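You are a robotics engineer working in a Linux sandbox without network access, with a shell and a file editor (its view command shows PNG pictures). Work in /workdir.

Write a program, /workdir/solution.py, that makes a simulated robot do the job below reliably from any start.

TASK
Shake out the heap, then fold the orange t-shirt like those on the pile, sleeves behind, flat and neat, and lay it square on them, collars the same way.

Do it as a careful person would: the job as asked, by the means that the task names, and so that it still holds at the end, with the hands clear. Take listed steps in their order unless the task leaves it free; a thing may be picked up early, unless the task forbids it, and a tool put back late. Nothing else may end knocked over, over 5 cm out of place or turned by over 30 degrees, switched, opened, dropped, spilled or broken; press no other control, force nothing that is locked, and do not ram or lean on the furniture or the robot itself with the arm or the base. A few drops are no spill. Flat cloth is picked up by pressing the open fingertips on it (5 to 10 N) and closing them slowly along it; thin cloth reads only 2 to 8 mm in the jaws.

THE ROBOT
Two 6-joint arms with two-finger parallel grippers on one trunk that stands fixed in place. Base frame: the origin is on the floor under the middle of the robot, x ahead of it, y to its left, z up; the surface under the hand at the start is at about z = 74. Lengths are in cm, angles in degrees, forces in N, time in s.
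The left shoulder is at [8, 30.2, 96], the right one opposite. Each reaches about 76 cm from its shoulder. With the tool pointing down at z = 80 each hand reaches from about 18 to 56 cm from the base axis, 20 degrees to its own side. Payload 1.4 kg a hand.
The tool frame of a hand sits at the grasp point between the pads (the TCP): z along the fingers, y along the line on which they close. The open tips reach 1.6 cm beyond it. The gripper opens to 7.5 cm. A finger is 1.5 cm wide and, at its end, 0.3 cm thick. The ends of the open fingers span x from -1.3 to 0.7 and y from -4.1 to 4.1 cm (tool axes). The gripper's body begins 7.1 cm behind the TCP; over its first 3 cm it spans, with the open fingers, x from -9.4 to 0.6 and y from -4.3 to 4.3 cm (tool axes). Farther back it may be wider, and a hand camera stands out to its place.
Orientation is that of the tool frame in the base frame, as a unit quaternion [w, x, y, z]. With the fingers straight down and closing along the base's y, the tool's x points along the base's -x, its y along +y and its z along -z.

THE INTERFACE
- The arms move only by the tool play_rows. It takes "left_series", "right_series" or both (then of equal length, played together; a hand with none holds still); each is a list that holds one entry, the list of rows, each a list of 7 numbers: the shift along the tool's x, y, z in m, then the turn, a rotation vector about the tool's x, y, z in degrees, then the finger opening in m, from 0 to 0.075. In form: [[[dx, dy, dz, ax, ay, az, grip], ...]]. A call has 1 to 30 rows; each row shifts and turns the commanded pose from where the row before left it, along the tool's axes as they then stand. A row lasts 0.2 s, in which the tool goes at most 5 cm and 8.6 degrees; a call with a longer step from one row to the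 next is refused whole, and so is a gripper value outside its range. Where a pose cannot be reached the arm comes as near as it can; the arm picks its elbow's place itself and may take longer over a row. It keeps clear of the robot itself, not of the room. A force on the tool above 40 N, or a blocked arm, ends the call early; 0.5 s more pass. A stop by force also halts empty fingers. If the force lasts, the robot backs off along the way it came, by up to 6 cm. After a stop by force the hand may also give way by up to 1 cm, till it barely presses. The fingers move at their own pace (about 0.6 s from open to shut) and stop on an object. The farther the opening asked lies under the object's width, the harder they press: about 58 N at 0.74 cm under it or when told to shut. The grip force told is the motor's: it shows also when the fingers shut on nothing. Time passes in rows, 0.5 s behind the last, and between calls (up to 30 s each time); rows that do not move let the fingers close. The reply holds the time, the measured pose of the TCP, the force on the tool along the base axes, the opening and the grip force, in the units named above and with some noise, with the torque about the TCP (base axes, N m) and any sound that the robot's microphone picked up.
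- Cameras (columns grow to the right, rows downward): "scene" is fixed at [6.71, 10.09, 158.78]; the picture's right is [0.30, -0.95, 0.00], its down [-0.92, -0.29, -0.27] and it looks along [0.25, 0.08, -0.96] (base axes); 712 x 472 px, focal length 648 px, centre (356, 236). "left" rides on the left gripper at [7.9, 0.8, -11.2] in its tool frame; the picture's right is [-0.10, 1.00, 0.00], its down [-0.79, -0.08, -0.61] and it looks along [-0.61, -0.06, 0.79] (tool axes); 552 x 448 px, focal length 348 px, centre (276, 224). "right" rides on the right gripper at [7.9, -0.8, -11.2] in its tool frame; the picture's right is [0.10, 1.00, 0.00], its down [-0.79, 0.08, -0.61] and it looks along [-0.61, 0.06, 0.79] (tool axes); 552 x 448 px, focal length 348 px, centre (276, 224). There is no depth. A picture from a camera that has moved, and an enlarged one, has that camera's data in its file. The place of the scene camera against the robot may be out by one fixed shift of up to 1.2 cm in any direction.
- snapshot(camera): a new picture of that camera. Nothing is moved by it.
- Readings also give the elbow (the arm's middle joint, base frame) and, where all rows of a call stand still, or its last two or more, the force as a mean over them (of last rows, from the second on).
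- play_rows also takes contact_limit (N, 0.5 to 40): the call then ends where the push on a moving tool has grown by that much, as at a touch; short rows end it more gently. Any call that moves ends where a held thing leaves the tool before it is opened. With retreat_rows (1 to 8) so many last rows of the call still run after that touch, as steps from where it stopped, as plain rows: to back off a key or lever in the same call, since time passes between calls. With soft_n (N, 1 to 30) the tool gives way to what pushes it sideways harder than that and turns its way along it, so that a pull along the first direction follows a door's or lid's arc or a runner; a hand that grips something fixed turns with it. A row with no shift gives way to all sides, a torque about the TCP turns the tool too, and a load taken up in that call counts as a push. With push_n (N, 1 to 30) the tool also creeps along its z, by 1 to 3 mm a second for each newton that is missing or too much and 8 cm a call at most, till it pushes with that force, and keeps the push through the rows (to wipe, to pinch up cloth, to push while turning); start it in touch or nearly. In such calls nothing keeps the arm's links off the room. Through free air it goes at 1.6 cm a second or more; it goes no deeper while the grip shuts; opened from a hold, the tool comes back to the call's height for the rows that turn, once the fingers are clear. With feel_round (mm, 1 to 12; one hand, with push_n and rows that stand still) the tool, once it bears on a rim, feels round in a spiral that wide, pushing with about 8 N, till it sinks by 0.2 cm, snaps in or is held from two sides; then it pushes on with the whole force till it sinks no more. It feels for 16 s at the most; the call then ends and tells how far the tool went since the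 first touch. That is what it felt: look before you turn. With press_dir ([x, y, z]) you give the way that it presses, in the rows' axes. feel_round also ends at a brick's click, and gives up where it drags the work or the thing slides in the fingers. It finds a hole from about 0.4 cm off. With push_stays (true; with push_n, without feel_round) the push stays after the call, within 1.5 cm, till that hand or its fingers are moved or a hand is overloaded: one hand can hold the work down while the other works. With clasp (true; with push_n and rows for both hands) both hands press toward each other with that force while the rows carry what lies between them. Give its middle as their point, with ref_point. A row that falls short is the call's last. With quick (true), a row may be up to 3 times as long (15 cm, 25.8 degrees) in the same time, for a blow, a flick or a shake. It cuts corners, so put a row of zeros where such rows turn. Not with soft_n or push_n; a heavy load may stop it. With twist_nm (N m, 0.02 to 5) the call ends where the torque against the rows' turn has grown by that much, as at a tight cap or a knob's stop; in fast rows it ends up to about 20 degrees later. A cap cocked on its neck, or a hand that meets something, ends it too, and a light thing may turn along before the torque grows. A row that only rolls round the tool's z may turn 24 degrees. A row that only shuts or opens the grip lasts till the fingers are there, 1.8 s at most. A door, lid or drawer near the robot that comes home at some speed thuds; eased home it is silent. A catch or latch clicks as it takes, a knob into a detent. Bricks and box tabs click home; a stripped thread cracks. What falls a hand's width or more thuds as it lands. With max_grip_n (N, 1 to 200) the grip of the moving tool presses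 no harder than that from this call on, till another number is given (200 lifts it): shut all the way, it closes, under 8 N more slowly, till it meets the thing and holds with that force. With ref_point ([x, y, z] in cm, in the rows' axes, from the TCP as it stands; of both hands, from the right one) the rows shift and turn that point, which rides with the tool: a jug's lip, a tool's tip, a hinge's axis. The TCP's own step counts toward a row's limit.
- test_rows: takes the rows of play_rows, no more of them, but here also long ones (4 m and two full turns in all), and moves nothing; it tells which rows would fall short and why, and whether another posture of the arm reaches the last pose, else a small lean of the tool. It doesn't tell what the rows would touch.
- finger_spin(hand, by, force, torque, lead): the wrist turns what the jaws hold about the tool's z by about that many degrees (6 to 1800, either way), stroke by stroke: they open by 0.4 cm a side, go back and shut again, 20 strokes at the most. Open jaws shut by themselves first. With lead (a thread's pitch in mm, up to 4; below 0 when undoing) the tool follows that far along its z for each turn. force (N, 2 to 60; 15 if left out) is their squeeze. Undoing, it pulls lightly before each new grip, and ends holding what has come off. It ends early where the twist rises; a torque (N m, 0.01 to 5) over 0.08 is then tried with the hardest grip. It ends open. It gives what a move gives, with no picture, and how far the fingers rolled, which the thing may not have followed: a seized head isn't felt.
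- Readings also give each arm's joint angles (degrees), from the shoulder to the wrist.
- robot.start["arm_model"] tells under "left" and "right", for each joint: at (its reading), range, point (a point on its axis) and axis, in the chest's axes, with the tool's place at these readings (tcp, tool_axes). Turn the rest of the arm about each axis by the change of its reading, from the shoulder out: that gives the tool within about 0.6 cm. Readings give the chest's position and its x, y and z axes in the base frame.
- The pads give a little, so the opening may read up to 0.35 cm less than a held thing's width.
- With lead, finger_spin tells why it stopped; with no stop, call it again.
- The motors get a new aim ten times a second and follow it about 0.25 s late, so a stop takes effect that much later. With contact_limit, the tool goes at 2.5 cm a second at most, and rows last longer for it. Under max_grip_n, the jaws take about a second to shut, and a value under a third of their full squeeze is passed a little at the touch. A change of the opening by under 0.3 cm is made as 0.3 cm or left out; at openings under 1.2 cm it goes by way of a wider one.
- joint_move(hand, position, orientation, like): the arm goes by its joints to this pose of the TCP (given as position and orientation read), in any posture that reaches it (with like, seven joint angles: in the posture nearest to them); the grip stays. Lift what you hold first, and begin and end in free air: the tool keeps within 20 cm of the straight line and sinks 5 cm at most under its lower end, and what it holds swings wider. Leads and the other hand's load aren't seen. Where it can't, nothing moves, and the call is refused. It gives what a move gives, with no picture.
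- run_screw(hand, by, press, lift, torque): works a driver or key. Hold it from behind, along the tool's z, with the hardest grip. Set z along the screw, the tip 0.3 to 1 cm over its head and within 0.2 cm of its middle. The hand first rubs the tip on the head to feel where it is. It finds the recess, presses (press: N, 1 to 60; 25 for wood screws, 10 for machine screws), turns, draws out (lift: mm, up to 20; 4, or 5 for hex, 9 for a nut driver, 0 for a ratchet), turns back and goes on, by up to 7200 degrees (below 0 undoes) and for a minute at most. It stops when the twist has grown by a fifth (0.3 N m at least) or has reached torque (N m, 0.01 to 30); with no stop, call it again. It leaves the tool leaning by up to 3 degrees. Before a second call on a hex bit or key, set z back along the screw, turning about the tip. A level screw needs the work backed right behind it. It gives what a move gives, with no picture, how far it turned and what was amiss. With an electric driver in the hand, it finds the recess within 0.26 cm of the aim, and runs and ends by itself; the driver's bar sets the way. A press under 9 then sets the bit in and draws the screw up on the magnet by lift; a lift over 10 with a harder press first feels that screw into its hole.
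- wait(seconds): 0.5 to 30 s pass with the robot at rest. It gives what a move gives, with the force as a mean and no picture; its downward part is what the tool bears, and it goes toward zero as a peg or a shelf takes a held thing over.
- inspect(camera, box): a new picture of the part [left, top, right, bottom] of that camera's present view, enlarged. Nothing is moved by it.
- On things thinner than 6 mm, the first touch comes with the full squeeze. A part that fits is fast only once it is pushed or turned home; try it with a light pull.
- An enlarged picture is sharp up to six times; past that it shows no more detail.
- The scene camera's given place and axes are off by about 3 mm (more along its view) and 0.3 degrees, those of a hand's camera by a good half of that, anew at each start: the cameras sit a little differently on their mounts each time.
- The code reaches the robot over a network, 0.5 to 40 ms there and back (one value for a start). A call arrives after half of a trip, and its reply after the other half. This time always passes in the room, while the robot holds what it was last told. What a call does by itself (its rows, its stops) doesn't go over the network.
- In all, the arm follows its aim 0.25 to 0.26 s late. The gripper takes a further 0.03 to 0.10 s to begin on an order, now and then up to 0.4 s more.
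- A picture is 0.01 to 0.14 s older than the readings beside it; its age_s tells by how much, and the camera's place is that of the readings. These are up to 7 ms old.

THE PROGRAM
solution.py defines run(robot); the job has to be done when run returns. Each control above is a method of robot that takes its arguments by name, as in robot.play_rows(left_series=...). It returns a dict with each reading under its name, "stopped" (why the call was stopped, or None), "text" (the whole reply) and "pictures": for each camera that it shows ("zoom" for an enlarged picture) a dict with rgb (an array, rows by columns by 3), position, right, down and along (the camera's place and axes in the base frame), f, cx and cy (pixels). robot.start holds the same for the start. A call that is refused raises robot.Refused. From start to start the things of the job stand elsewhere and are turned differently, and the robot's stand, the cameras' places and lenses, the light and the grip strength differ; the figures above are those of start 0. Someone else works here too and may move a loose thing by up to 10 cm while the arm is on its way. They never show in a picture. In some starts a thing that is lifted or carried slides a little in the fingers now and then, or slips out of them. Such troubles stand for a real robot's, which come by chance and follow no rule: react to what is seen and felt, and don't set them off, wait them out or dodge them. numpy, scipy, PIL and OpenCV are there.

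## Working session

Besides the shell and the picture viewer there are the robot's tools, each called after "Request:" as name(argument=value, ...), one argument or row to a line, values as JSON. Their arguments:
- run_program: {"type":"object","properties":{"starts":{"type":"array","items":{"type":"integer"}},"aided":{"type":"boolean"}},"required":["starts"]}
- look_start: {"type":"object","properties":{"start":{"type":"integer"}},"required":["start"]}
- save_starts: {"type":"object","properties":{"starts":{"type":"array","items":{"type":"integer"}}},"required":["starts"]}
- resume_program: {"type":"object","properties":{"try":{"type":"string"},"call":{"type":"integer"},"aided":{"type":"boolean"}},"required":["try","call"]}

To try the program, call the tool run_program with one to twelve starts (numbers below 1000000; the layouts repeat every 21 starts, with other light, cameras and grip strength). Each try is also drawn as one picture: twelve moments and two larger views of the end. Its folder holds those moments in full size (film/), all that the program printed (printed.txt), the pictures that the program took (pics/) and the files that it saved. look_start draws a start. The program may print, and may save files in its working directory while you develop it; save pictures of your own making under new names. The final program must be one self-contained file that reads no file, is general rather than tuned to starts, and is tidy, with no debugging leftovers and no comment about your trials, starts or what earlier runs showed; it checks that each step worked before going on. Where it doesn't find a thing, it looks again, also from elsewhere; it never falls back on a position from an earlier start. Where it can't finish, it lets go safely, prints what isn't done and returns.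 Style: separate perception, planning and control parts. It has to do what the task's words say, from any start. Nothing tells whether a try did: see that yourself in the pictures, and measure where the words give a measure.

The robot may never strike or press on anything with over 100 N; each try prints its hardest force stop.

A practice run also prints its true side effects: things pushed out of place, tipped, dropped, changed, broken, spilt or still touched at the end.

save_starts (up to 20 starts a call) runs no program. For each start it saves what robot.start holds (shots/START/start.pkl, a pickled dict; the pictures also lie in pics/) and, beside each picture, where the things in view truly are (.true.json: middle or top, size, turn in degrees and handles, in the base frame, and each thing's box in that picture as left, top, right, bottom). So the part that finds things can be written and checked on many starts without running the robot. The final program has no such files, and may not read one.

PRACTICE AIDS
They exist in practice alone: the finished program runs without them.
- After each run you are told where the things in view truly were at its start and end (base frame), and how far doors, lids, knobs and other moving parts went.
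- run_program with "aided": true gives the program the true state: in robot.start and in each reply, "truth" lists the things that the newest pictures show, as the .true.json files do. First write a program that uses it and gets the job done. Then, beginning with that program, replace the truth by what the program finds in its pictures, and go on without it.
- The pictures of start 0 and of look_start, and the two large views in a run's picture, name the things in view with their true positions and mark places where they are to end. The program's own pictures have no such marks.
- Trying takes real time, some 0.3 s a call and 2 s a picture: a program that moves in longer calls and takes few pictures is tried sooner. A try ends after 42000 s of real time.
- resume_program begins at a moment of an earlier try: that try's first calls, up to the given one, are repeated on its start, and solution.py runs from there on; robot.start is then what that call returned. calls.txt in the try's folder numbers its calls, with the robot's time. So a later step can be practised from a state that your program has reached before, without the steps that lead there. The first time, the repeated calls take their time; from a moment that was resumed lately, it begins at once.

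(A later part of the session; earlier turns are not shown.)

```bash
cd /workdir; cat src/f_task.py
```

```text
# ------------------------------------------------------------------ the job

MIDDLE = 16.0  # the y along which the shirt is spread out
BENCH = Place(vec(37, 35.5), -38.0)  # where it lies between its two folds
DOT_TO_FOLD = 14.8
DOT_ON_PILE = vec(-2.6, 0.0)
LAY_CREEP = 1.3  # how far toward the collar the shirt lands from where it is aimed
PACKET_TOP = PILE_TOP + 3.0
SIDE_LINE = {LEFT: 1.0, RIGHT: 26.0}  # how far from the cross fold each hand holds the side fold
# Ways of the hands, as (distance along the lay, height[, forward tilt[, turn]]).
WHIP = [(45.5, 143.5), (34.5, 144.5), (30.5, 149.5), (42.5, 146.5), (53.5, 137.5), (66.5, 135.5), (61.5, 145), (62.5, 143),
        (62.5, 128.5), (57, 117), (48.5, 106), (40, 96)]
CROSS_LAY = [(37.5, 108.5), (30, 103.5), (2, 81, 15), (-1, 77.3, 25)]
SIDE_LAY = [(-10, 126.5), (6, 108), (27.5, 104.5, 0, -12), (14, 106, 0, -3), (-11.3, 86, 20), (-14.3, 82.2, 30)]


class Job:
    def __init__(self, robot):
        self.arms = Arms(robot)
        self.eyes = Eyes(robot, self.arms)
        self.pile = self.home = self.edge = None
        self.pile_moved, self.on_pile, self.top_dot = False, False, DOT_ON_PILE

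    # ---- looking and pinching

    def park(self, sides=SIDES):
        goals = {side: parked(side) for side in sides if norm(self.arms.command[side][0] - parked(side)[0]) > 1}
        if goals:
            self.arms.travel(goals, 0.045)
        for side in sides:
            self.arms.anchor(side)

    def doubts(self, outline, place, size):
        """The parts of an outline's rim, on a rectangle of the table, beyond which the cloth may go on unseen."""
        rim = outline.rim[~outline.by_table]
        rim = rim[(place.outside(rim, size) < 0) & (rim[:, 0] > self.edge + 2.5) & (rim[:, 1] < TABLE_LEFT)
                  & (self.pile.outside(rim, BOARD_SIZE) > 5)]
        return rim if len(rim) * CELL > 3 else rim[:0]

    def survey(self, place, size, sides=SIDES, height=TABLE + 0.6):
        """The shirt's outline; these free hands look at what the fixed camera misses of it on a rectangle."""
        self.park(sides)
        views, spots = self.eyes.look("scene"), place.grid(size, 10)
        spots = spots[(spots[:, 0] > self.edge + 1) & (spots[:, 1] < TABLE_LEFT)]
        for side in sides:
            try:
                outline = Outline(views, self.pile, height)
                if not len(self.doubts(outline, place, size)):
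                    return outline
            except Trouble:
                pass
            closer = self.eyes.look_at(side, spots, unseen(views, spots))
            error = hand_error(closer[0], views, place.origin, 34)
            note("aligned", side, *error)
            views = views + [view.moved(*error) for view in closer]
        return Outline(views, self.pile, height)

    def pinch(self, pinches, views, opening=0.045):
        """Pinch places found in these views, each hand steered by its own camera; a miss is tried again, deeper inside."""
        for _ in range(2):
            pinches = {side: pinch._replace(spot=np.maximum(pinch.spot, (self.edge + 1.5, -np.inf))) for side, pinch in pinches.items()}
            poses, steered = plan_pinches(pinches, self.arms.command, self.pile), {}
            self.arms.hover(poses, opening)
            for side, pinch in pinches.items():
                _, shift = hand_error(self.eyes.glance(side), views, pinch.spot, 13)
                note("hover", side, pinch, shift)
                steered[side] = pinch._replace(spot=pinch.spot - shift * min(1, 2.5 / (norm(shift) + 1e-6)), yaw=yaw_of(poses[side][1]))
            self.arms.press_and_close(plan_pinches(steered, self.arms.command, self.pile))
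            pinches = {side: pinch._replace(spot=pinch.spot + pinch.deeper) for side, pinch in pinches.items() if not self.arms.holds(side)}
            if not pinches:
                return
            self.arms.let_go(pinches)
        raise Trouble("the fingers caught no cloth")

    # ---- the pile

    def fit_pile(self, guess):
        """Look over the pile, and again from elsewhere as long as it isn't seen well; gives its place and the views."""
        self.park()
        views = self.eyes.look("scene")
        self.edge = self.edge or near_edge(views)
        searched = [guess or Place(shoulder(RIGHT)[:2] + 40 * towards(heading), 0.0) for heading in (-5, -55, 40)]
        place = searched.pop(0)
        for look in range(6):
            spots = place.grid(FOLDED_SIZE + 4, 7)
            views += self.eyes.look_at(RIGHT, spots, unseen(views, spots))
            pile, quality = find_pile(views, guess, search=not guess or look > 0)
            note("pile", pile, quality)
            if quality > 0.5 - 0.025 * look:
                return pile, views
            place = pile if quality > 0.25 and look % 2 == 0 or not searched else searched.pop(0)
        raise Trouble("the pile was not found")

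    def find_top_dot(self, pile, views):
        """The disc on the pile's top shirt: as the fixed camera shows it, else as seen from just above."""
        near, height = pile.spot(*DOT_ON_PILE), PACKET_TOP if self.on_pile else PILE_TOP
        dot = find_dot([view for view in views if view.hand is None], near, height)
        return find_dot(self.eyes.look_down(RIGHT, at_height(near, height)), near, height) if dot is None else dot

    def locate_pile(self, guess):
        """Find the pile's heading by its rim and its exact place by the disc on top."""
        self.pile, views = self.fit_pile(guess)
        dot = self.find_top_dot(self.pile, views)
        note("top dot", None if dot is None else self.pile.local(dot))
        if dot is not None and norm(self.pile.local(dot) - self.top_dot) < 4.5:
            self.pile = Place(dot, self.pile.heading).moved(*-self.top_dot)

    def move_pile(self, misfit, bench=None):
        """Slide the pile about as long as that makes its place fit better; gives the misfit that is left."""
        idle = 0
        for _ in range(5):
            before, push = self.pile, plan_push(self.pile, misfit, bench)
            if push is None or idle > 1:
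                break
            expected = Place(*after_push(before.origin, before.heading, push))
            note("push", push, expected, misfit(*expected))
            try:
                self.arms.push_pile(before, push)
            except Trouble as trouble:
                note("TROUBLE push", trouble)
                expected = before
            self.locate_pile(expected)
            idle += norm(self.pile.origin - before.origin) < 0.2 * norm(expected.origin - before.origin) + 0.4
        return misfit(*self.pile)

    def restore_pile(self):
        """Slide the pile back to where it stood."""
        if self.pile_moved:
            self.locate_pile(self.pile)
            self.move_pile(lambda origin, heading: (norm(origin - self.home.origin) / 1.1) ** 2
                           + (wrap(heading - self.home.heading) / 7) ** 2)
            self.pile_moved = norm(self.pile.origin - self.home.origin) > 3.5

    def clear_pile(self):
        """Take a badly laid shirt off the pile."""
        if self.on_pile:
            self.park()
            self.on_pile, self.top_dot = False, DOT_ON_PILE
            self.pinch({LEFT: Pinch(self.pile.spot(-10, 4), 4 * self.pile.axes[0], self.pile.heading + 90, height=PILE_TOP)},
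                       self.eyes.look("scene"))
            self.arms.carry(way(LEFT, at_height(self.pile.spot(-10, 8), 125)))
            self.put_down()

    # ---- shaking out

    def take_tips(self, outline, tips):
        """Pinch the cloth just inside a point of its rim, with each hand named."""
        inward = {side: outline.inward(tip) for side, tip in tips.items()}
        self.pinch({side: Pinch(tip + 2.2 * inward[side], 1.8 * inward[side], bearing(inward[side])) for side, tip in tips.items()},
                   outline.views)

    def pick_up(self):
        """Take the shirt by its rim, wherever that is within easy reach; gives the hand that holds it."""
        self.park()
        try:
            outline = Outline(self.eyes.look("scene"), self.pile, TABLE + 1.5)
        except Trouble:
            outline = self.survey(Place(vec(48, MIDDLE), 0.0), (50, 64), height=TABLE + 1.5)
        costs = {side: np.maximum(radius_of(side, outline.rim) - 48, 0) + 2 * np.maximum(self.edge + 11 - outline.rim[:, 0], 0)
                 + 3 * np.maximum(8 - self.pile.outside(outline.rim, BOARD_SIZE), 0) + 0.1 * norm(outline.rim - vec(38, 0))
                 + 5 * ~outline.by_table + 3 * (side == LEFT) for side in SIDES}
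        side = min(SIDES, key=lambda side: costs[side].min())
        self.take_tips(outline, {side: outline.rim[costs[side].argmin()]})
        return side

    def leave_to(self, keeper):
        """Leave the shirt to one hand, and take the other away."""
        other = OTHER[keeper]
        if self.arms.holds(other):
            self.arms.carry({**way(keeper, vec(36, 10 + 8 * SIGN[keeper], 112)), **way(other, vec(38, 10 + 22 * SIGN[other], 104))}, speed=6)
        self.arms.let_go([other])
        self.park([other])

    def shake(self, side):
        """Shake the shirt out as it hangs from one hand."""
        top = vec(36, 10 - 4 * SIGN[side], 146)
        self.arms.carry(way(side, self.arms.command[side][0] + 15 * UP, top), speed=8)
        self.arms.whip(way(side, top - 9 * UP, top, top - 9 * UP, top, top))

    def take_tail(self, holder, length):
        """Shake the shirt, trail it over the table and take its lowest point with the other hand."""
        taker, trail = OTHER[holder], Place(vec(max(35, self.edge + 13), 8), 78 * SIGN[holder])
        self.shake(holder)
        for _ in range(3):
            reach = min(40, length - 18)
            self.arms.carry(way(holder, at_height(trail.spot(-12), min(146, TABLE + length + 12)),
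                                at_height(trail.spot(reach), TABLE + max(15, length - reach - 6))), speed=6)
            outline = self.survey(trail.moved(-12), (30, 26), [taker])
            tip = outline.tip(-trail.axes[0])
            note("tail", tip)
            if radius_of(taker, tip) < PINCH_REACH - 2 and self.pile.outside(tip, BOARD_SIZE) > 4:
                return self.take_tips(outline, {taker: tip})
            length = np.clip(length - trail.local(tip)[0], 35, 90)
        raise Trouble("the shirt's end did not come within reach")

    def hang(self):
        """Lift the shirt between the hands and stretch it; gives its ridge."""
        place, ridge = Place(vec(32, MIDDLE), 0.0), Ridge(np.clip(self.arms.span() - 3, 32, 58) / 2)
        self.arms.carry(ridge.way(place, [(3, 112), (0, 138)]), speed=6)
        return self.arms.tauten(ridge, place, 138)

    def lay_away(self, ridge):
        """Lay the hanging shirt down with its lowest edge toward the robot, still holding it; gives its outline."""
        place, ridge = Place(vec(max(31, self.edge + 9), MIDDLE), 0.0), ridge.wider(-0.8)
        far, depth = 69 - place.origin[0], np.interp(2 * ridge.half, (45, 60, 70, 75), (66, 58, 51, 46))
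        for allowed in (13, 21):
            self.arms.carry(ridge.way(place, [(-1, min(146, TABLE + depth + 9))]), rest=3)
            self.arms.carry(ridge.way(place, [(1, TABLE + depth), (far - 3, TABLE + max(10, depth - 0.9 * (far - 4))), (far, 84)]))
            try:
                outline = Outline(self.eyes.look("scene"), self.pile)
                landed = place.local(outline.tip(vec(-1, 0)))[0]
            except Trouble:
                landed = 28
            note("landed", landed)
            if -7 < landed < allowed:
                return outline
            depth = np.clip(depth - landed + 2, 24, 66)
        raise Trouble("the shirt's lower edge did not come within reach")

    def take_hem(self, outline, corners):
        """Pinch these two ends of the hem, the first with the left hand."""
        place = Place(np.mean(corners, 0), bearing(corners[0] - corners[1]) - 90)
        self.pinch({side: Pinch(corner + vec(2.0, -1.5 * SIGN[side]) @ place.axes, vec(1.4, -1.4 * SIGN[side]) @ place.axes,
                                place.heading + 90, 40, place.heading) for side, corner in zip(SIDES, corners)}, outline.views)

    def take_lowest(self, ridge):
        """Move the nearer hand on to the corner that hangs lowest, or both to the hem if that does; gives those hands."""
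        outline = self.lay_away(ridge)
        tip = outline.tip(vec(-1, 0))
        band = Place(vec(tip[0], MIDDLE), 0.0), (22, 64)
        doubts = self.doubts(outline, *band)
        side = LEFT if tip[1] > MIDDLE or radius_of(RIGHT, tip) > PINCH_REACH - 2 else RIGHT
        if len(doubts):
            side = LEFT if doubts[:, 1].mean() > outline.spots[outline.spots[:, 0] < tip[0] + 11, 1].mean() else RIGHT
            note("doubts", len(doubts), doubts.mean(0), side)
            self.arms.let_go([side])
            outline = self.survey(*band, [side])
        corners = outline.hem()
        takers = SIDES if corners else (side,)
        self.arms.let_go([side for side in takers if self.arms.holds(side)])
        if corners:
            self.take_hem(outline, corners)
        else:
            self.take_tips(outline, {side: outline.tip(vec(-1, 0))})
        return takers

    def find_hem(self):
        """Shake the shirt out and go from corner to corner till it hangs by both ends of its hem; gives that ridge."""
        failures, grips = 0, [SIDES]
        for _ in range(18):
            holders = self.arms.holders()
            try:
                if not holders:
                    first = self.pick_up()
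                    self.take_tail(first, 60)
                    self.leave_to(OTHER[first])
                elif len(holders) == 1:
                    self.take_tail(holders[0], 76)
                    grips = [(OTHER[holders[0]],)]
                elif len(grips) > 5 or grips[1:][-3:] == 3 * grips[-1:]:
                    self.leave_to(grips[-1][0])
                else:
                    ridge = self.hang()
                    if grips[-1] == SIDES and -8.5 < 2 * ridge.half - HEM_WIDTH < 2.5:
                        return ridge
                    if grips[-1] == SIDES or 2 * ridge.half < HEM_WIDTH:
                        self.leave_to(grips[-1][0])
                    else:
                        grips.append(self.take_lowest(ridge))
                failures = 0
            except Trouble as trouble:
                note("TROUBLE hem", trouble)
                failures, holders = failures + 1, self.arms.holders()
                self.leave_to(holders[0]) if holders and failures < 2 else self.put_down()
        raise Trouble("the hem was not found")

    def fling(self, ridge):
        """Whip the shirt out by its hem and let it land flat, collar away; gives the place of its hem."""
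        place, hem = Place(vec(0, MIDDLE), 0.0), max(24, self.edge + 1)
        self.arms.carry(ridge.wider(0.6).way(place, [(57.5, 147)]), rest=3)
        self.arms.whip(ridge.wider(0.6).way(place, WHIP))
        self.arms.carry(ridge.way(place, [(hem + 3, 80), (hem, 77.3)]), speed=3.5)
        self.arms.let_go()
        return place.moved(hem - 1.5)

    def spread(self):
        """Get the shirt to lie flat and face up; gives the line along which to fold it across, its width and the views."""
        for _ in range(6):
            ridge = self.find_hem()
            try:
                place = self.fling(ridge)
                outline = self.survey(place.moved(26), (52, 54))
                body, width = outline.body(place)
                dot = find_dot(outline.views, body.spot(44), TABLE + 0.4)
                note("spread", body, width, None if dot is None else body.local(dot))
                if width and dot is not None and body.local(dot)[0] > HEM_TO_DOT - 3:
                    return body.moved(body.local(dot)[0] - DOT_TO_FOLD), width, outline.views
                # The left hand ends up with the corner that it starts from, so the right one turns the shirt over.
                sign = -1 if dot is None else 1
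                self.take_tips(outline, {LEFT: outline.tip(unit(vec(-1, sign)), place.spot(0, ridge.half * sign))})
            except Trouble as trouble:
                note("TROUBLE spread", trouble)
                self.put_down()
        raise Trouble("the shirt would not lie flat")

    # ---- folding

    def fold_across(self, line, width, views):
        """Lift the shirt by its side seams on this line, and lay it on the bench with its lower half underneath."""
        self.pinch({side: Pinch(line.spot(0, (width / 2 - 2.2) * sign), -1.3 * sign * line.axes[1], line.heading, 30, line.heading + 80)
                    for side, sign in SIGN.items()}, views)
        ridge = self.arms.ridge(line.heading)
        taut = ridge.wider(2.8 + 0.6 * max(0, HEM_WIDTH - width))
        note("ridge", ridge)
        self.arms.carry(ridge.wider(-1).way(line, [(0, 84), (2, 104)]))
        self.arms.carry(ridge.wider(-1).way(BENCH, [(26, 116)]))
        self.arms.carry(taut.way(BENCH, [(39, 112)]), speed=2.5, rest=2)
        self.arms.carry(taut.way(BENCH, CROSS_LAY), speed=3.5)
        self.arms.let_go()

    def locate_top(self):
        """If the shirt lies well on the bench: its frame at the middle of the fold, how much too long it is, and the views."""
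        outline = self.survey(BENCH.moved(14, -4), (44, 44))
        fold, length, right, left = outline.top_half(BENCH)
        dot = find_dot(outline.views, fold.spot(DOT_TO_FOLD), TABLE + 0.8)
        if dot is None:
            raise Trouble("the print does not show on the folded shirt")
        heading = knit_heading(outline.views[0], Place(dot, fold.heading), TABLE + 0.8) or fold.heading
        u, v = fold.local(dot)
        note("half", fold, length, right - v, left - v, heading, u, v)
        longer = u - FOLDED_SIZE[0] / 2 - DOT_ON_PILE[0]
        if (abs(longer) > 2.4 or abs(length - FOLDED_SIZE[0]) > 4 or abs(heading - fold.heading) > 6
                or min(v - right, left - v) < FOLDED_SIZE[1] / 2 + 3):
            raise Trouble("the fold across is not neat")
        return Place(dot, heading).moved(-u), longer, outline.views

    def take_side_line(self, top, views):
        """Pinch all layers at both ends of the line along which the right side is to be folded, and lift them."""
        side_line = -FOLDED_SIZE[1] / 2
        # Beyond the right hand the fold follows its jaws, so they point a little toward the collar.
        self.pinch({side: Pinch(top.spot(SIDE_LINE[side], side_line), SIGN[side] * top.axes[0], top.heading + closing, slack, top.heading)
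                    for side, closing, slack in ((LEFT, 90, 25), (RIGHT, 100, 8))}, views, opening=0.07)
        line = top.moved(np.mean([*SIDE_LINE.values()]), side_line, 90)
        ridge = self.arms.ridge(line.heading)
        note("ridge", ridge)
        self.arms.carry(ridge.wider(-0.5).way(line, [(0, 84), (4, 100), (6, 124)]), speed=3.5)
        return ridge

    def lay_error(self):
        """How far the laid shirt is shifted and turned on the pile, if the fixed camera shows its print."""
        views, wanted = self.eyes.look("scene"), self.pile.spot(*self.top_dot)
        dot = find_dot(views, wanted, PACKET_TOP)
        if dot is None:
            return np.zeros(3)
        heading = knit_heading(views[0], Place(dot, self.pile.heading), PACKET_TOP) or self.pile.heading
        return vec(*self.pile.local(dot) - self.top_dot, heading - self.pile.heading)

    def lay_on_pile(self, top, longer, views):
        """Lay the shirt on the pile, to the left and back, so that both sides end up behind it; lay it anew till it is square."""
        ridge = self.take_side_line(top, views)
        aim = self.pile.moved(np.mean([*SIDE_LINE.values()]) - (FOLDED_SIZE[0] + longer) / 2 - LAY_CREEP)
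        self.arms.carry(ridge.way(aim.moved(angle=90), [(6, 128)]), speed=3.5)
        self.on_pile, self.top_dot = True, DOT_ON_PILE + (longer / 2, 0)
        for tries_left in (2, 1, 0):
            place = aim.moved(angle=90)
            self.arms.carry(ridge.wider(3.5).way(place, [(-10, 128)]), speed=2.5, rest=3)
            self.arms.carry(ridge.wider(3.5).way(place, SIDE_LAY), speed=2.5)
            error = self.lay_error()
            note("laid", error)
            if not tries_left or (np.abs(error) < (1.7, 1.5, 4.0)).all():
                break
            aim = aim.moved(*-0.9 * np.clip(error, (-4, -4, -9), (4, 4, 9)))
            self.arms.carry(ridge.wider(2).way(place, [(-11.3, 86, 20), (3, 104), (2, 122)]), speed=4)
        self.arms.let_go()

    def check_packet(self):
        """Make sure that the shirt lies square on the pile, print up, with nothing hanging over."""
        pile, views = self.fit_pile(self.pile)
        dot, wanted = self.find_top_dot(self.pile, views), self.top_dot
        self.top_dot = vec(np.inf, 0) if dot is None else self.pile.local(dot)
        note("packet", self.top_dot - wanted, overhang(views, pile), self.pile.local(pile.origin), pile.heading - self.pile.heading)
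        if np.abs(self.top_dot - wanted).max() > 2.6 or overhang(views, pile) > 15:
            raise Trouble("the shirt does not lie square on the pile")

    def put_down(self):
        """Lay whatever the hands hold in the middle of the table, and let it go."""
        holders, place = self.arms.holders(), Place(vec(44, MIDDLE + 10), 0.0)
        try:
            if len(holders) == 1:
                self.leave_to(holders[0])
            if holders:
                self.on_pile, self.top_dot = False, DOT_ON_PILE
                ways = Ridge(13).way(place, [(0, 132), (0, 86)])
                self.arms.carry({side: ways[side] for side in holders})
        finally:
            self.arms.let_go()
            self.park()

    def fold(self):
        """One go at folding the shirt and laying it on the pile."""
        if self.pile is None:
            self.pile, _ = self.fit_pile(None)
        self.put_down()
        self.clear_pile()
        self.restore_pile()
        self.fold_across(*self.spread())
        top, _, _ = self.locate_top()
        self.locate_pile(self.pile)
        self.home, self.pile_moved = self.home or self.pile, True
        if self.move_pile(lambda origin, heading: lay_strain(origin, heading, top), top) > 20:
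            raise Trouble("the pile could not be brought within reach of both hands")
        self.lay_on_pile(*self.locate_top())
        self.check_packet()

    def tidy_up(self):
        """Leave the pile where it stood and the hands empty and clear."""
        for step in (self.put_down, self.restore_pile, self.restore_pile, self.park):
            try:
                step()
            except Trouble as trouble:
                print("While tidying up:", trouble)
        if self.pile_moved:
            print("Not done: the pile is not back in its place")


def run(robot):
    job = Job(robot)
    for _ in range(4):
        try:
            job.fold()
            break
        except Trouble as trouble:
            print("This go failed:", trouble)
            note("TROUBLE job", trouble)
    else:
        print("Not done: the shirt does not lie neatly folded on the pile")
    job.tidy_up()
```

```bash
cd /workdir; cat src/e_control.py; cat tmp/laymap2.py; cat dev/t_all.py; cat dev/hooks.py; cat build.py
```

```text
# ------------------------------------------------------------------ control


class Arms:
    """Drives both hands and keeps track of what they were last told."""

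    def __init__(self, robot):
        self.robot, self.state = robot, robot.start
        self.command = {side: (*self.pose(side), OPEN) for side in SIDES}
        self.adrift = set()  # hands whose commanded pose is known only roughly, as a move ended early

    def pose(self, side):
        w, x, y, z = self.state[side + "_orientation"]
        return vec(*self.state[side + "_position"]), Rotation.from_quat([x, y, z, w]).as_matrix()

    def gap(self, side):
        return self.state[side + "_finger_gap"]

    def holds(self, side):
        return self.command[side][2] == 0 and self.gap(side) > 0.07

    def holders(self):
        return [side for side in SIDES if self.holds(side)]

    def path(self, side):
        return Path(side, *self.command[side])

    def play(self, poses, **options):
        """Play one row for each (point, frame, grip); a call that ends early is a Trouble."""
        for first in range(0, len(next(iter(poses.values()))), 30):
            series, before = {}, dict(self.command)
            for side, steps in poses.items():
                rows = []
                for point, frame, grip in steps[first:first + 30]:
                    origin, axes, _ = self.command[side]
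                    spin = Rotation.from_matrix(axes.T @ frame).as_rotvec(degrees=True)
                    rows.append([*map(float, axes.T @ (point - origin) / 100), *map(float, spin), round(float(grip), 4)])
                    self.command[side] = (point, frame, grip)
                series[side + "_series"] = [rows]
            note("check", self, poses, first)
            try:
                self.state = self.robot.play_rows(**series, **options)
            except self.robot.Refused as refusal:
                self.command = before
                raise Trouble(f"a move was refused: {refusal}")
            note("moved", self, poses)
            if self.state["stopped"] or "out of reach" in self.state["text"]:
                for side in poses:
                    self.command[side] = (*self.pose(side), min(OPEN, self.gap(side) / 100) * (self.gap(side) > 1.5))
                    self.adrift.add(side)
                raise Trouble(f"a move ended early: {self.state['stopped'] or 'out of reach'}")

    def follow(self, paths, speed=4.6):
        """Play paths together at this many cm a row."""
        if speed > 5:
            self.play(sample_paths(list(paths), speed, 2 * speed), quick=True)
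        else:
            self.play(sample_paths(list(paths), speed, 8))

    def travel(self, goals, grip=None, low=None):
        """Swing free hands to their poses, one after the other if they would meet; then straight down to low."""
        plans = []
        for late in (None, *goals):
            paths = {}
            for side in SIDES:
                path = paths[side] = self.path(side)
                path.rise(TABLE + 3).rise(min(85, goals[side][0][2]) if side in goals else 0, fit=True)
                for its_turn in (side != late, side == late):
                    path.swing(*goals[side], grip) if its_turn and side in goals else path.stay(0)
            gap = clearance(*[(paths[side].points, paths[side].frames) for side in SIDES])[2 * len(Path.PARTS):].min()
            plans.append((gap, paths))
            if gap > 2.5:
                break
        paths = max(plans, key=lambda plan: plan[0])[1]
        if low is not None:
            for side in goals:
                paths[side].stay(0.7).line(*low[side], rows=2, fit=False)
        self.follow([paths[side] for side in goals], speed=8)

    def anchor(self, side):
        """Tell a hand in free air its pose anew, if that has become uncertain."""
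        if side in self.adrift:
            point, frame, _ = self.command[side]
            x, y, z, w = Rotation.from_matrix(frame).as_quat().tolist()
            try:
                self.state = self.robot.joint_move(hand=side, position=point.tolist(), orientation=[w, x, y, z],
                                                   like=list(self.state[side + "_joint angles"]))
            except self.robot.Refused:
                return
            note("anchored", side, self.pose(side)[0] - point, angle_between(self.pose(side)[1], frame))
            self.adrift.remove(side)

    def hover(self, poses, opening):
        """Bring the open fingers just over the poses at which they will pinch."""
        self.travel({side: (point + 8 * UP, frame) for side, (point, frame) in poses.items()}, opening,
                    {side: (point + 2 * UP, frame) for side, (point, frame) in poses.items()})

    def press_and_close(self, poses):
        """Press the open fingertips on the cloth and shut them slowly along it."""
        paths = []
        for side, (point, frame) in poses.items():
            point = point - at_height(0.4 * towards(heading_of(side, point)), 0)
            path = self.path(side).line(point + 1.8 * UP, frame, rows=1, fit=False).line(point, frame, rows=2, fit=False)
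            paths.append(path.line(*pressed(side, point, frame), rows=3, fit=False).stay(1))
        rows = sample_paths(paths, 4.6, 8)
        for steps in rows.values():
            point, frame, opening = steps[-1]
            grips = [*np.linspace(opening, 0.015, int(opening / 0.0075))[1:], 0, 0, 0]
            # The hand trembles a little, as rows at rest would each wait for the fingers.
            steps += [(point + (0.16 * (k % 2 == 0) + 0.3 * k / len(grips)) * UP, frame, grip) for k, grip in enumerate(grips)]
        self.play(rows)

    def let_go(self, sides=SIDES):
        """Open the fingers a little, then lift them off the cloth."""
        paths = []
        for side in sides:
            path = self.path(side).stay(2, max(0.03, self.command[side][2]))
            back = np.clip(radius_of(side, path.end) - 60, 0, 5) * towards(heading_of(side, path.end))
            paths.append(path.line(path.end + at_height(-back, np.clip(110 - path.end[2], 0, 7))))
        if paths:
            self.follow(paths)

    def span(self):
        """How far apart the hands' fingertips are."""
        left, right = (self.pose(side)[0] + TIP * self.command[side][1][:, 2] for side in SIDES)
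        return norm(left - right)

    def ridge(self, heading):
        """The ridge that the hands hold now, if it faces this way."""
        return Ridge(self.span() / 2, tuple(wrap(yaw_of(self.command[side][1]) - heading) for side in SIDES))

    def carry(self, ways, speed=4.6, rest=0):
        """Take what the hands hold through these poses, then rest some rows."""
        paths = []
        for side, poses in ways.items():
            path = self.path(side).rise(TABLE + 3)
            for pose in poses:
                path.line(*pose)
            paths.append(path.stay(rest))
        self.follow(paths, speed)

    def whip(self, ways):
        """Throw what the hands hold through these poses, one quick row for each."""
        rows = {side: [] for side in ways}
        for side, poses in ways.items():
            _, frame, grip = self.command[side]
            for point, wanted in poses:
                spin = Rotation.from_matrix(frame.T @ wanted).as_rotvec(degrees=True)
                frame = frame @ Rotation.from_rotvec(spin * min(1, 20 / max(norm(spin), 1e-6)), degrees=True).as_matrix()
                rows[side].append((point, frame, grip))
        self.play(rows, quick=True)

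    def tauten(self, ridge, place, height):
        """Draw the hands apart till the cloth holds them back; gives the ridge at its own length."""
        while ridge.half < 41 and 2 * ridge.half - self.span() < 2.4:
            ridge = ridge.wider(3.6)
            self.carry(ridge.way(place, [(0, height)]), speed=1.8)
        note("taut", 2 * ridge.half, self.span())
        return ridge.wider(-1.3 * (2 * ridge.half - self.span()))

    def _feel_table(self, point, frame):
        """Touch down with the right hand's shut fingertips; gives how far below their reading they really are."""
        point = point + (TABLE - in_tool(point, frame, SHUT_TIP)[:, 2].min()) * UP
        self.travel({RIGHT: (point + 13 * UP, frame)}, 0.0, {RIGHT: (point + 4 * UP, frame)})
        self.follow([self.path(RIGHT).line(*braced(RIGHT, point, frame, -1.5 * UP), rows=6, fit=False).stay(1)])
        sag = in_tool(*self.pose(RIGHT), SHUT_TIP)[:, 2].min() - TABLE
        note("sag", sag)
        return np.clip(sag, -0.3, 0.2)

    def push_pile(self, pile, push):
        """Push the pile by its board with the right hand, keeping the fingertips just off the table."""
        poses = push_poses(pile, push)
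        point, frame, inward = poses[0]
        sag = self._feel_table(point - 4 * inward, frame)
        ways = [(point - 2.5 * inward, frame)] + [(point + inward * min(step, 1), frame)
                                                  for step, (point, frame, inward) in enumerate(poses)]
        raised = 0.0
        for point, frame in ways:
            self.follow([self.path(RIGHT).line(point + (sag + raised) * UP, frame, rows=2, fit=False)], speed=1.8)
            note("step", raised, {RIGHT: self.pose(RIGHT)[0] - point - sag * UP})
            raised += 0.7 * np.clip(point[2] + sag - self.pose(RIGHT)[0][2], -0.7, 0.35)
        path, inward = self.path(RIGHT), poses[-1][2]
        self.follow([path.line(path.end - 3.5 * inward + 0.8 * UP, rows=2, fit=False).line(path.end - inward + 12 * UP)])


class Eyes:
    """Takes pictures, and remembers how each camera renders the table."""

    def __init__(self, robot, arms):
        self.robot, self.arms, self.wood_colours = robot, arms, {}
        self.wood_colours[LEFT] = View(robot.start["pictures"][LEFT], (*arms.pose(LEFT), arms.gap(LEFT))).wood_colour

    def _view(self, camera, picture):
        hand = (*self.arms.pose(camera), self.arms.gap(camera)) if camera in SIDES else None
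        view = View(picture, hand, self.wood_colours.get(camera))
        self.wood_colours[camera] = view.wood_colour
        note("view", camera, picture, view)
        return view

    def glance(self, camera):
        return self._view(camera, self.robot.snapshot(camera=camera)["pictures"][camera])

    def look(self, camera):
        """A view from a camera, and a closer, darker one where part of the table is burnt out."""
        views = [self.glance(camera)]
        box = views[0].burnt_box()
        if box:
            views.append(self._view(camera, self.robot.inspect(camera=camera, box=box)["pictures"]["zoom"]))
        return views

    def look_at(self, side, spots, wanted):
        """Views of some spots, above all the wanted ones, from a pose of the hand that is made for them."""
        self.arms.travel({side: viewpoint(side, spots, wanted, self.arms.command[OTHER[side]])}, 0.0)
        return self.look(side)

    def look_down(self, side, point):
        """Views from just above a point, where the slant of the hand's camera matters least."""
        self.arms.travel({side: (point + 8 * UP, leaning(side, point + 8 * UP))}, OPEN)
        return self.look(side)
import sys; sys.path.insert(0,'/workdir/dev')
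from off import *
from multiprocessing import Pool
L={0:(47,-39.5,-17),1:(46,-34,11),2:(50,-36,-5),3:(50,-30,17),4:(47.5,-36,-14),5:(46,-32,13),6:(51,-35,-8),7:(41,-32,2),8:(43,-33,5),9:(49,-35,-19),10:(59,-26,20),11:(44,-33.5,-8),13:(43,-32,11),14:(43,-34,9),15:(49,-33,-9),16:(50,-31,20),17:(44,-36,-4),18:(40,-37,13),19:(46,-32,24),20:(48,-35,-10)}
top=BENCH.moved(-2)
def one(k):
    P=Place(vec(*L[k][:2]),L[k][2]-1.8); out=f'{k:2d}'; mis=lambda o,h:lay_strain(o,h,top)
    for n in range(5):
        p=plan_push(P,mis,top)
        if p is None: break
        out+=' [%.0f,%.0f %.0f]'%(p[0],p[1],p[4]); P=Place(*after_push(P.origin,P.heading,p))
    out+=f' -> {P.origin} {P.heading:.0f} m{mis(*P):.1f} '
    aim=P.moved(13.5-18.2-LAY_CREEP); ridge=Ridge(14.2,(-110.,-75.)); place=aim.moved(angle=90)
    W=ridge.way(place,[(6,128),(-10,128)]+SIDE_LAY); n=len(W[LEFT])
    out+=' gap '+' '.join('%.0f'%clearance(W[LEFT][k],W[RIGHT][k]) for k in range(n))
    for s in SIDES: out+=f' | {s[0]} m'+' '.join('%.0f'%min(9,margins(s,*W[s][k]).min()) for k in range(n))+' lean '+' '.join('%.0f'%np.degrees(np.arccos(-W[s][k][1][2,2])) for k in (1,3,4,5,7))
    return out
if __name__=='__main__': print('\n'.join(Pool(2).map(one,L)))
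_le = Job.lay_error
def _lay_error(self):
    e = _le(self); tr(self, self.pile, tag='laid'); return e
Job.lay_error = _lay_error
_cp = Job.check_packet
def _check(self):
    self.park(); tr(self, None, tag='free'); _cp(self)
Job.check_packet = _check
_fa = Job.fold_across
def _fold_across(self, *a):
    _D['limit'] += 150; _fa(self, *a)
Job.fold_across = _fold_across
def go(robot):
    job = make_job(robot); _D['limit'] = 290
    try: job.fold()
    except Trouble as e: log('TROUBLE job', e)
    _D['limit'] += 100; job.tidy_up(); tr(job, None, tag='end')
# ---- development only
import time as _time, pickle as _pickle, sys as _sys, os as _os, glob as _glob, traceback as _tb
np.set_printoptions(suppress=True, precision=1, linewidth=250)
_D = {'t': _time.time(), 'calls': 0, 'job': None, 'ck': [], 'views': [], 'truth': None}
def log(*a):
    with open('log.txt', 'a') as f: print(*a, file=f)
def _who():
    f = _sys._getframe(2); names = []
    while f and f.f_code.co_name not in ('run', 'go'):
        if f.f_code.co_name not in ('play', 'follow', '<listcomp>', '<genexpr>', '_view', 'glance'): names.append(f.f_code.co_name)
        f = f.f_back
    return '<'.join(names[:3])
def _truth(r):
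    out = ''
    for t in r.get('truth') or []:
        if t['name'] == 'orange t-shirt' and _os.environ.get('NOT'): pass
        elif t['name'] == 'orange t-shirt': out += f" T {t['own_corners']} neck {t['neck']} open {t['lies_open']} top {t['top_z']}"
        elif t['name'].startswith(('folded', 'shirt board')): out += f" P{t['centre'][2]:.0f} {t['centre'][:2]} {t['yaw'] + 90}"
    return out
class TimeUp(BaseException): pass
class Spy:
    def __init__(s, robot): s.r = robot; s.start = robot.start; s.Refused = robot.Refused
    def __getattr__(s, name):
        def call(**kw):
            if _D.get('last', {}).get('clock', 0) > _D.get('limit', 1e9): raise TimeUp()
            _D['calls'] += 1; r = getattr(s.r, name)(**kw); _D['last'] = r
            return r
        return call
def _state(job):
    return {'command': dict(job.arms.command), 'woods': dict(job.eyes.wood_colours),
            'job': {k: (('Place', v.origin, v.heading) if isinstance(v, Place) else v) for k, v in job.__dict__.items() if k not in ('arms', 'eyes')}}
def note(kind, *a):
    if kind == 'check':
        b, poses, first = a; n = len(next(iter(poses.values()))[first:first + 30])
        for side, steps in poses.items():
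            P = np.array([s[0] for s in steps[first:first + n]]); m = margins(side, P, np.array([s[1] for s in steps[first:first + n]])); m[P[:, 2] < 77.5, -1] = 0
            if m.min() < -3.5: k = m.min(1).argmin(); log('WARN reach', _who(), side, P[k], m[k].argmin(), round(m.min(), 1))
        cl = min(clearance(*[(poses[s][k] if s in poses else b.command[s])[:2] for s in SIDES]) for k in range(first, first + n))
        if cl < 2: log('WARN clearance', _who(), round(cl, 1))
    elif kind == 'moved':
        b, poses = a; r = b.state; out = f"#{_D['calls']} [{_who()}] {_time.time() - _D['t']:.0f}s t={r['clock']}"; _D['t'] = _time.time()
        for s in poses:
            p, R = b.pose(s); out += f" | {s[0]} {p} e{p - b.command[s][0]} {angle_between(R, b.command[s][1]):.0f}d F{np.round(r[s + '_wrist_force']).astype(int)} g{b.gap(s)}"
        for l in r['text'].split('\n'):
            if l and not (l.startswith(('left_', 'right_', 'chest', 'clock')) or 'joints allow' in l): out += '\n    ! ' + l
        log(out)
        if _D['job']:
            _D['ck'].append((r['clock'], list(r['left_position']) + list(r['right_position']), _state(_D['job']))); _pickle.dump(_D['ck'], open('ck.pkl', 'wb'))
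    elif kind == 'outline': pass
    elif kind == 'hover':
        F = _D['job'].arms.command[a[0]][1]; log('   hover', a[0][0], a[1].spot, f'c{a[1].closing:.0f} yaw {yaw_of(F):.0f} lean {np.degrees(np.arccos(min(1, -F[2, 2]))):.0f} shift', a[2])
        _D['views'][-1]['pinch'] = (tuple(a[1]), a[2]); _pickle.dump(_D['views'], open('views.pkl', 'wb'))
    elif kind == 'step':
        log('   step', round(a[0], 1), *[f"{s[0]} {e}" for s, e in a[1].items()], _truth(_D['job'].arms.robot.snapshot(camera='right')) if 0 else '')
    elif kind == 'view':
        cam, pic, v = a; r = _D['last']
        _D['views'].append({'call': _D['calls'], 'camera': cam, 'zoom': 'zoom' in r['pictures'], 'who': _who(), 'hand': v.hand, 'wood': v.wood_colour, 'truth': r.get('truth'),
                            'poses': {s: _D['job'].arms.pose(s) for s in SIDES}, 'state': _state(_D['job'])})
        _pickle.dump(_D['views'], open('views.pkl', 'wb')); t = _truth(r)
        log(f"#{_D['calls']} see {cam}{'(zoom)' if 'zoom' in r['pictures'] else ''}{t if t != _D['truth'] else ''}"); _D['truth'] = t or _D['truth']
    else:
        log('  ', kind, *[(f'({x.origin[0]:.1f},{x.origin[1]:.1f},{x.heading:.1f})' if isinstance(x, Place) else round(float(x), 2) if isinstance(x, (float, np.floating)) else x) for x in a])
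def make_job(robot, resume=None):
    if resume and LEFT not in robot.start['pictures']: robot.start['pictures'][LEFT] = robot.snapshot(camera=LEFT)['pictures'][LEFT]
    job = _D['job'] = Job(Spy(robot))
    if resume:
        r = robot.start; key = np.array(list(r['left_position']) + list(r['right_position']))
        ck = [c for f in _glob.glob(f'/workdir/runs/{resume}/ck.pkl') for c in _pickle.load(open(f, 'rb'))]
        c = min(ck, key=lambda c: abs(c[0] - r['clock']) + norm(key - c[1])); log('restore', c[0], r['clock'], norm(key - c[1]))
        job.arms.command = c[2]['command']; job.eyes.wood_colours = c[2]['woods']
        job.__dict__.update({k: (Place(*v[1:]) if isinstance(v, tuple) and v[:1] == ('Place',) else v) for k, v in c[2]['job'].items()})
    return job
_run = run
def run(robot):
    try: go(robot)
    except Trouble as e: log('TROUBLE', e)
    except TimeUp: log('TIME UP')
    except Exception: log('CRASH', _tb.format_exc())

def ticket(n):
    for k in range(n):
        try: _os.close(_os.open(f'/workdir/tmp/tk/{k}', _os.O_CREAT | _os.O_EXCL)); return k
        except FileExistsError: pass
    return 0

def tr(job, place, cams=('scene',), tag=''):
    job.eyes.glance(cams[0]); T = _D['last'].get('truth') or []; t = [x for x in T if x['name'] == 'orange t-shirt']
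    P = [x for x in T if x['name'].startswith('folded') and x['centre'][2] > 77]
    if place is None: place = Place(vec(*P[0]['centre'][:2]), P[0]['yaw'] + 90) if P else job.pile
    for t in t: log('   LOCAL', tag, 'own', [np.round(place.local(vec(*c)), 1).tolist() for c in t['own_corners'] + [t['neck']]], 'box', [np.round(place.local(vec(*c)), 1).tolist() for c in t['corners']], t['lies_open'], t['top_z'])
"""python3 build.py [dev TAIL | final] -> solution.py ; always writes dev/sol.py (with dev notes) for offline use"""
import glob,sys,re
src='\n\n'.join(open(f).read() for f in sorted(glob.glob('/workdir/src/*.py')))
open('/workdir/dev/sol.py','w').write(src+'\n\ndef note(*a): pass\n')
if sys.argv[1:2]==['final']:
    out='\n'.join(l for l in src.split('\n') if not l.strip().startswith('note('))
    assert 'note(' not in out; compile(out,'s','exec'); open('/workdir/solution.py','w').write(out)
elif sys.argv[1:2]==['dev']:
    open('/workdir/solution.py','w').write(src+'\n\n'+open('/workdir/dev/hooks.py').read()+''.join('\n\n'+open(f).read() for f in sys.argv[2:]))
```

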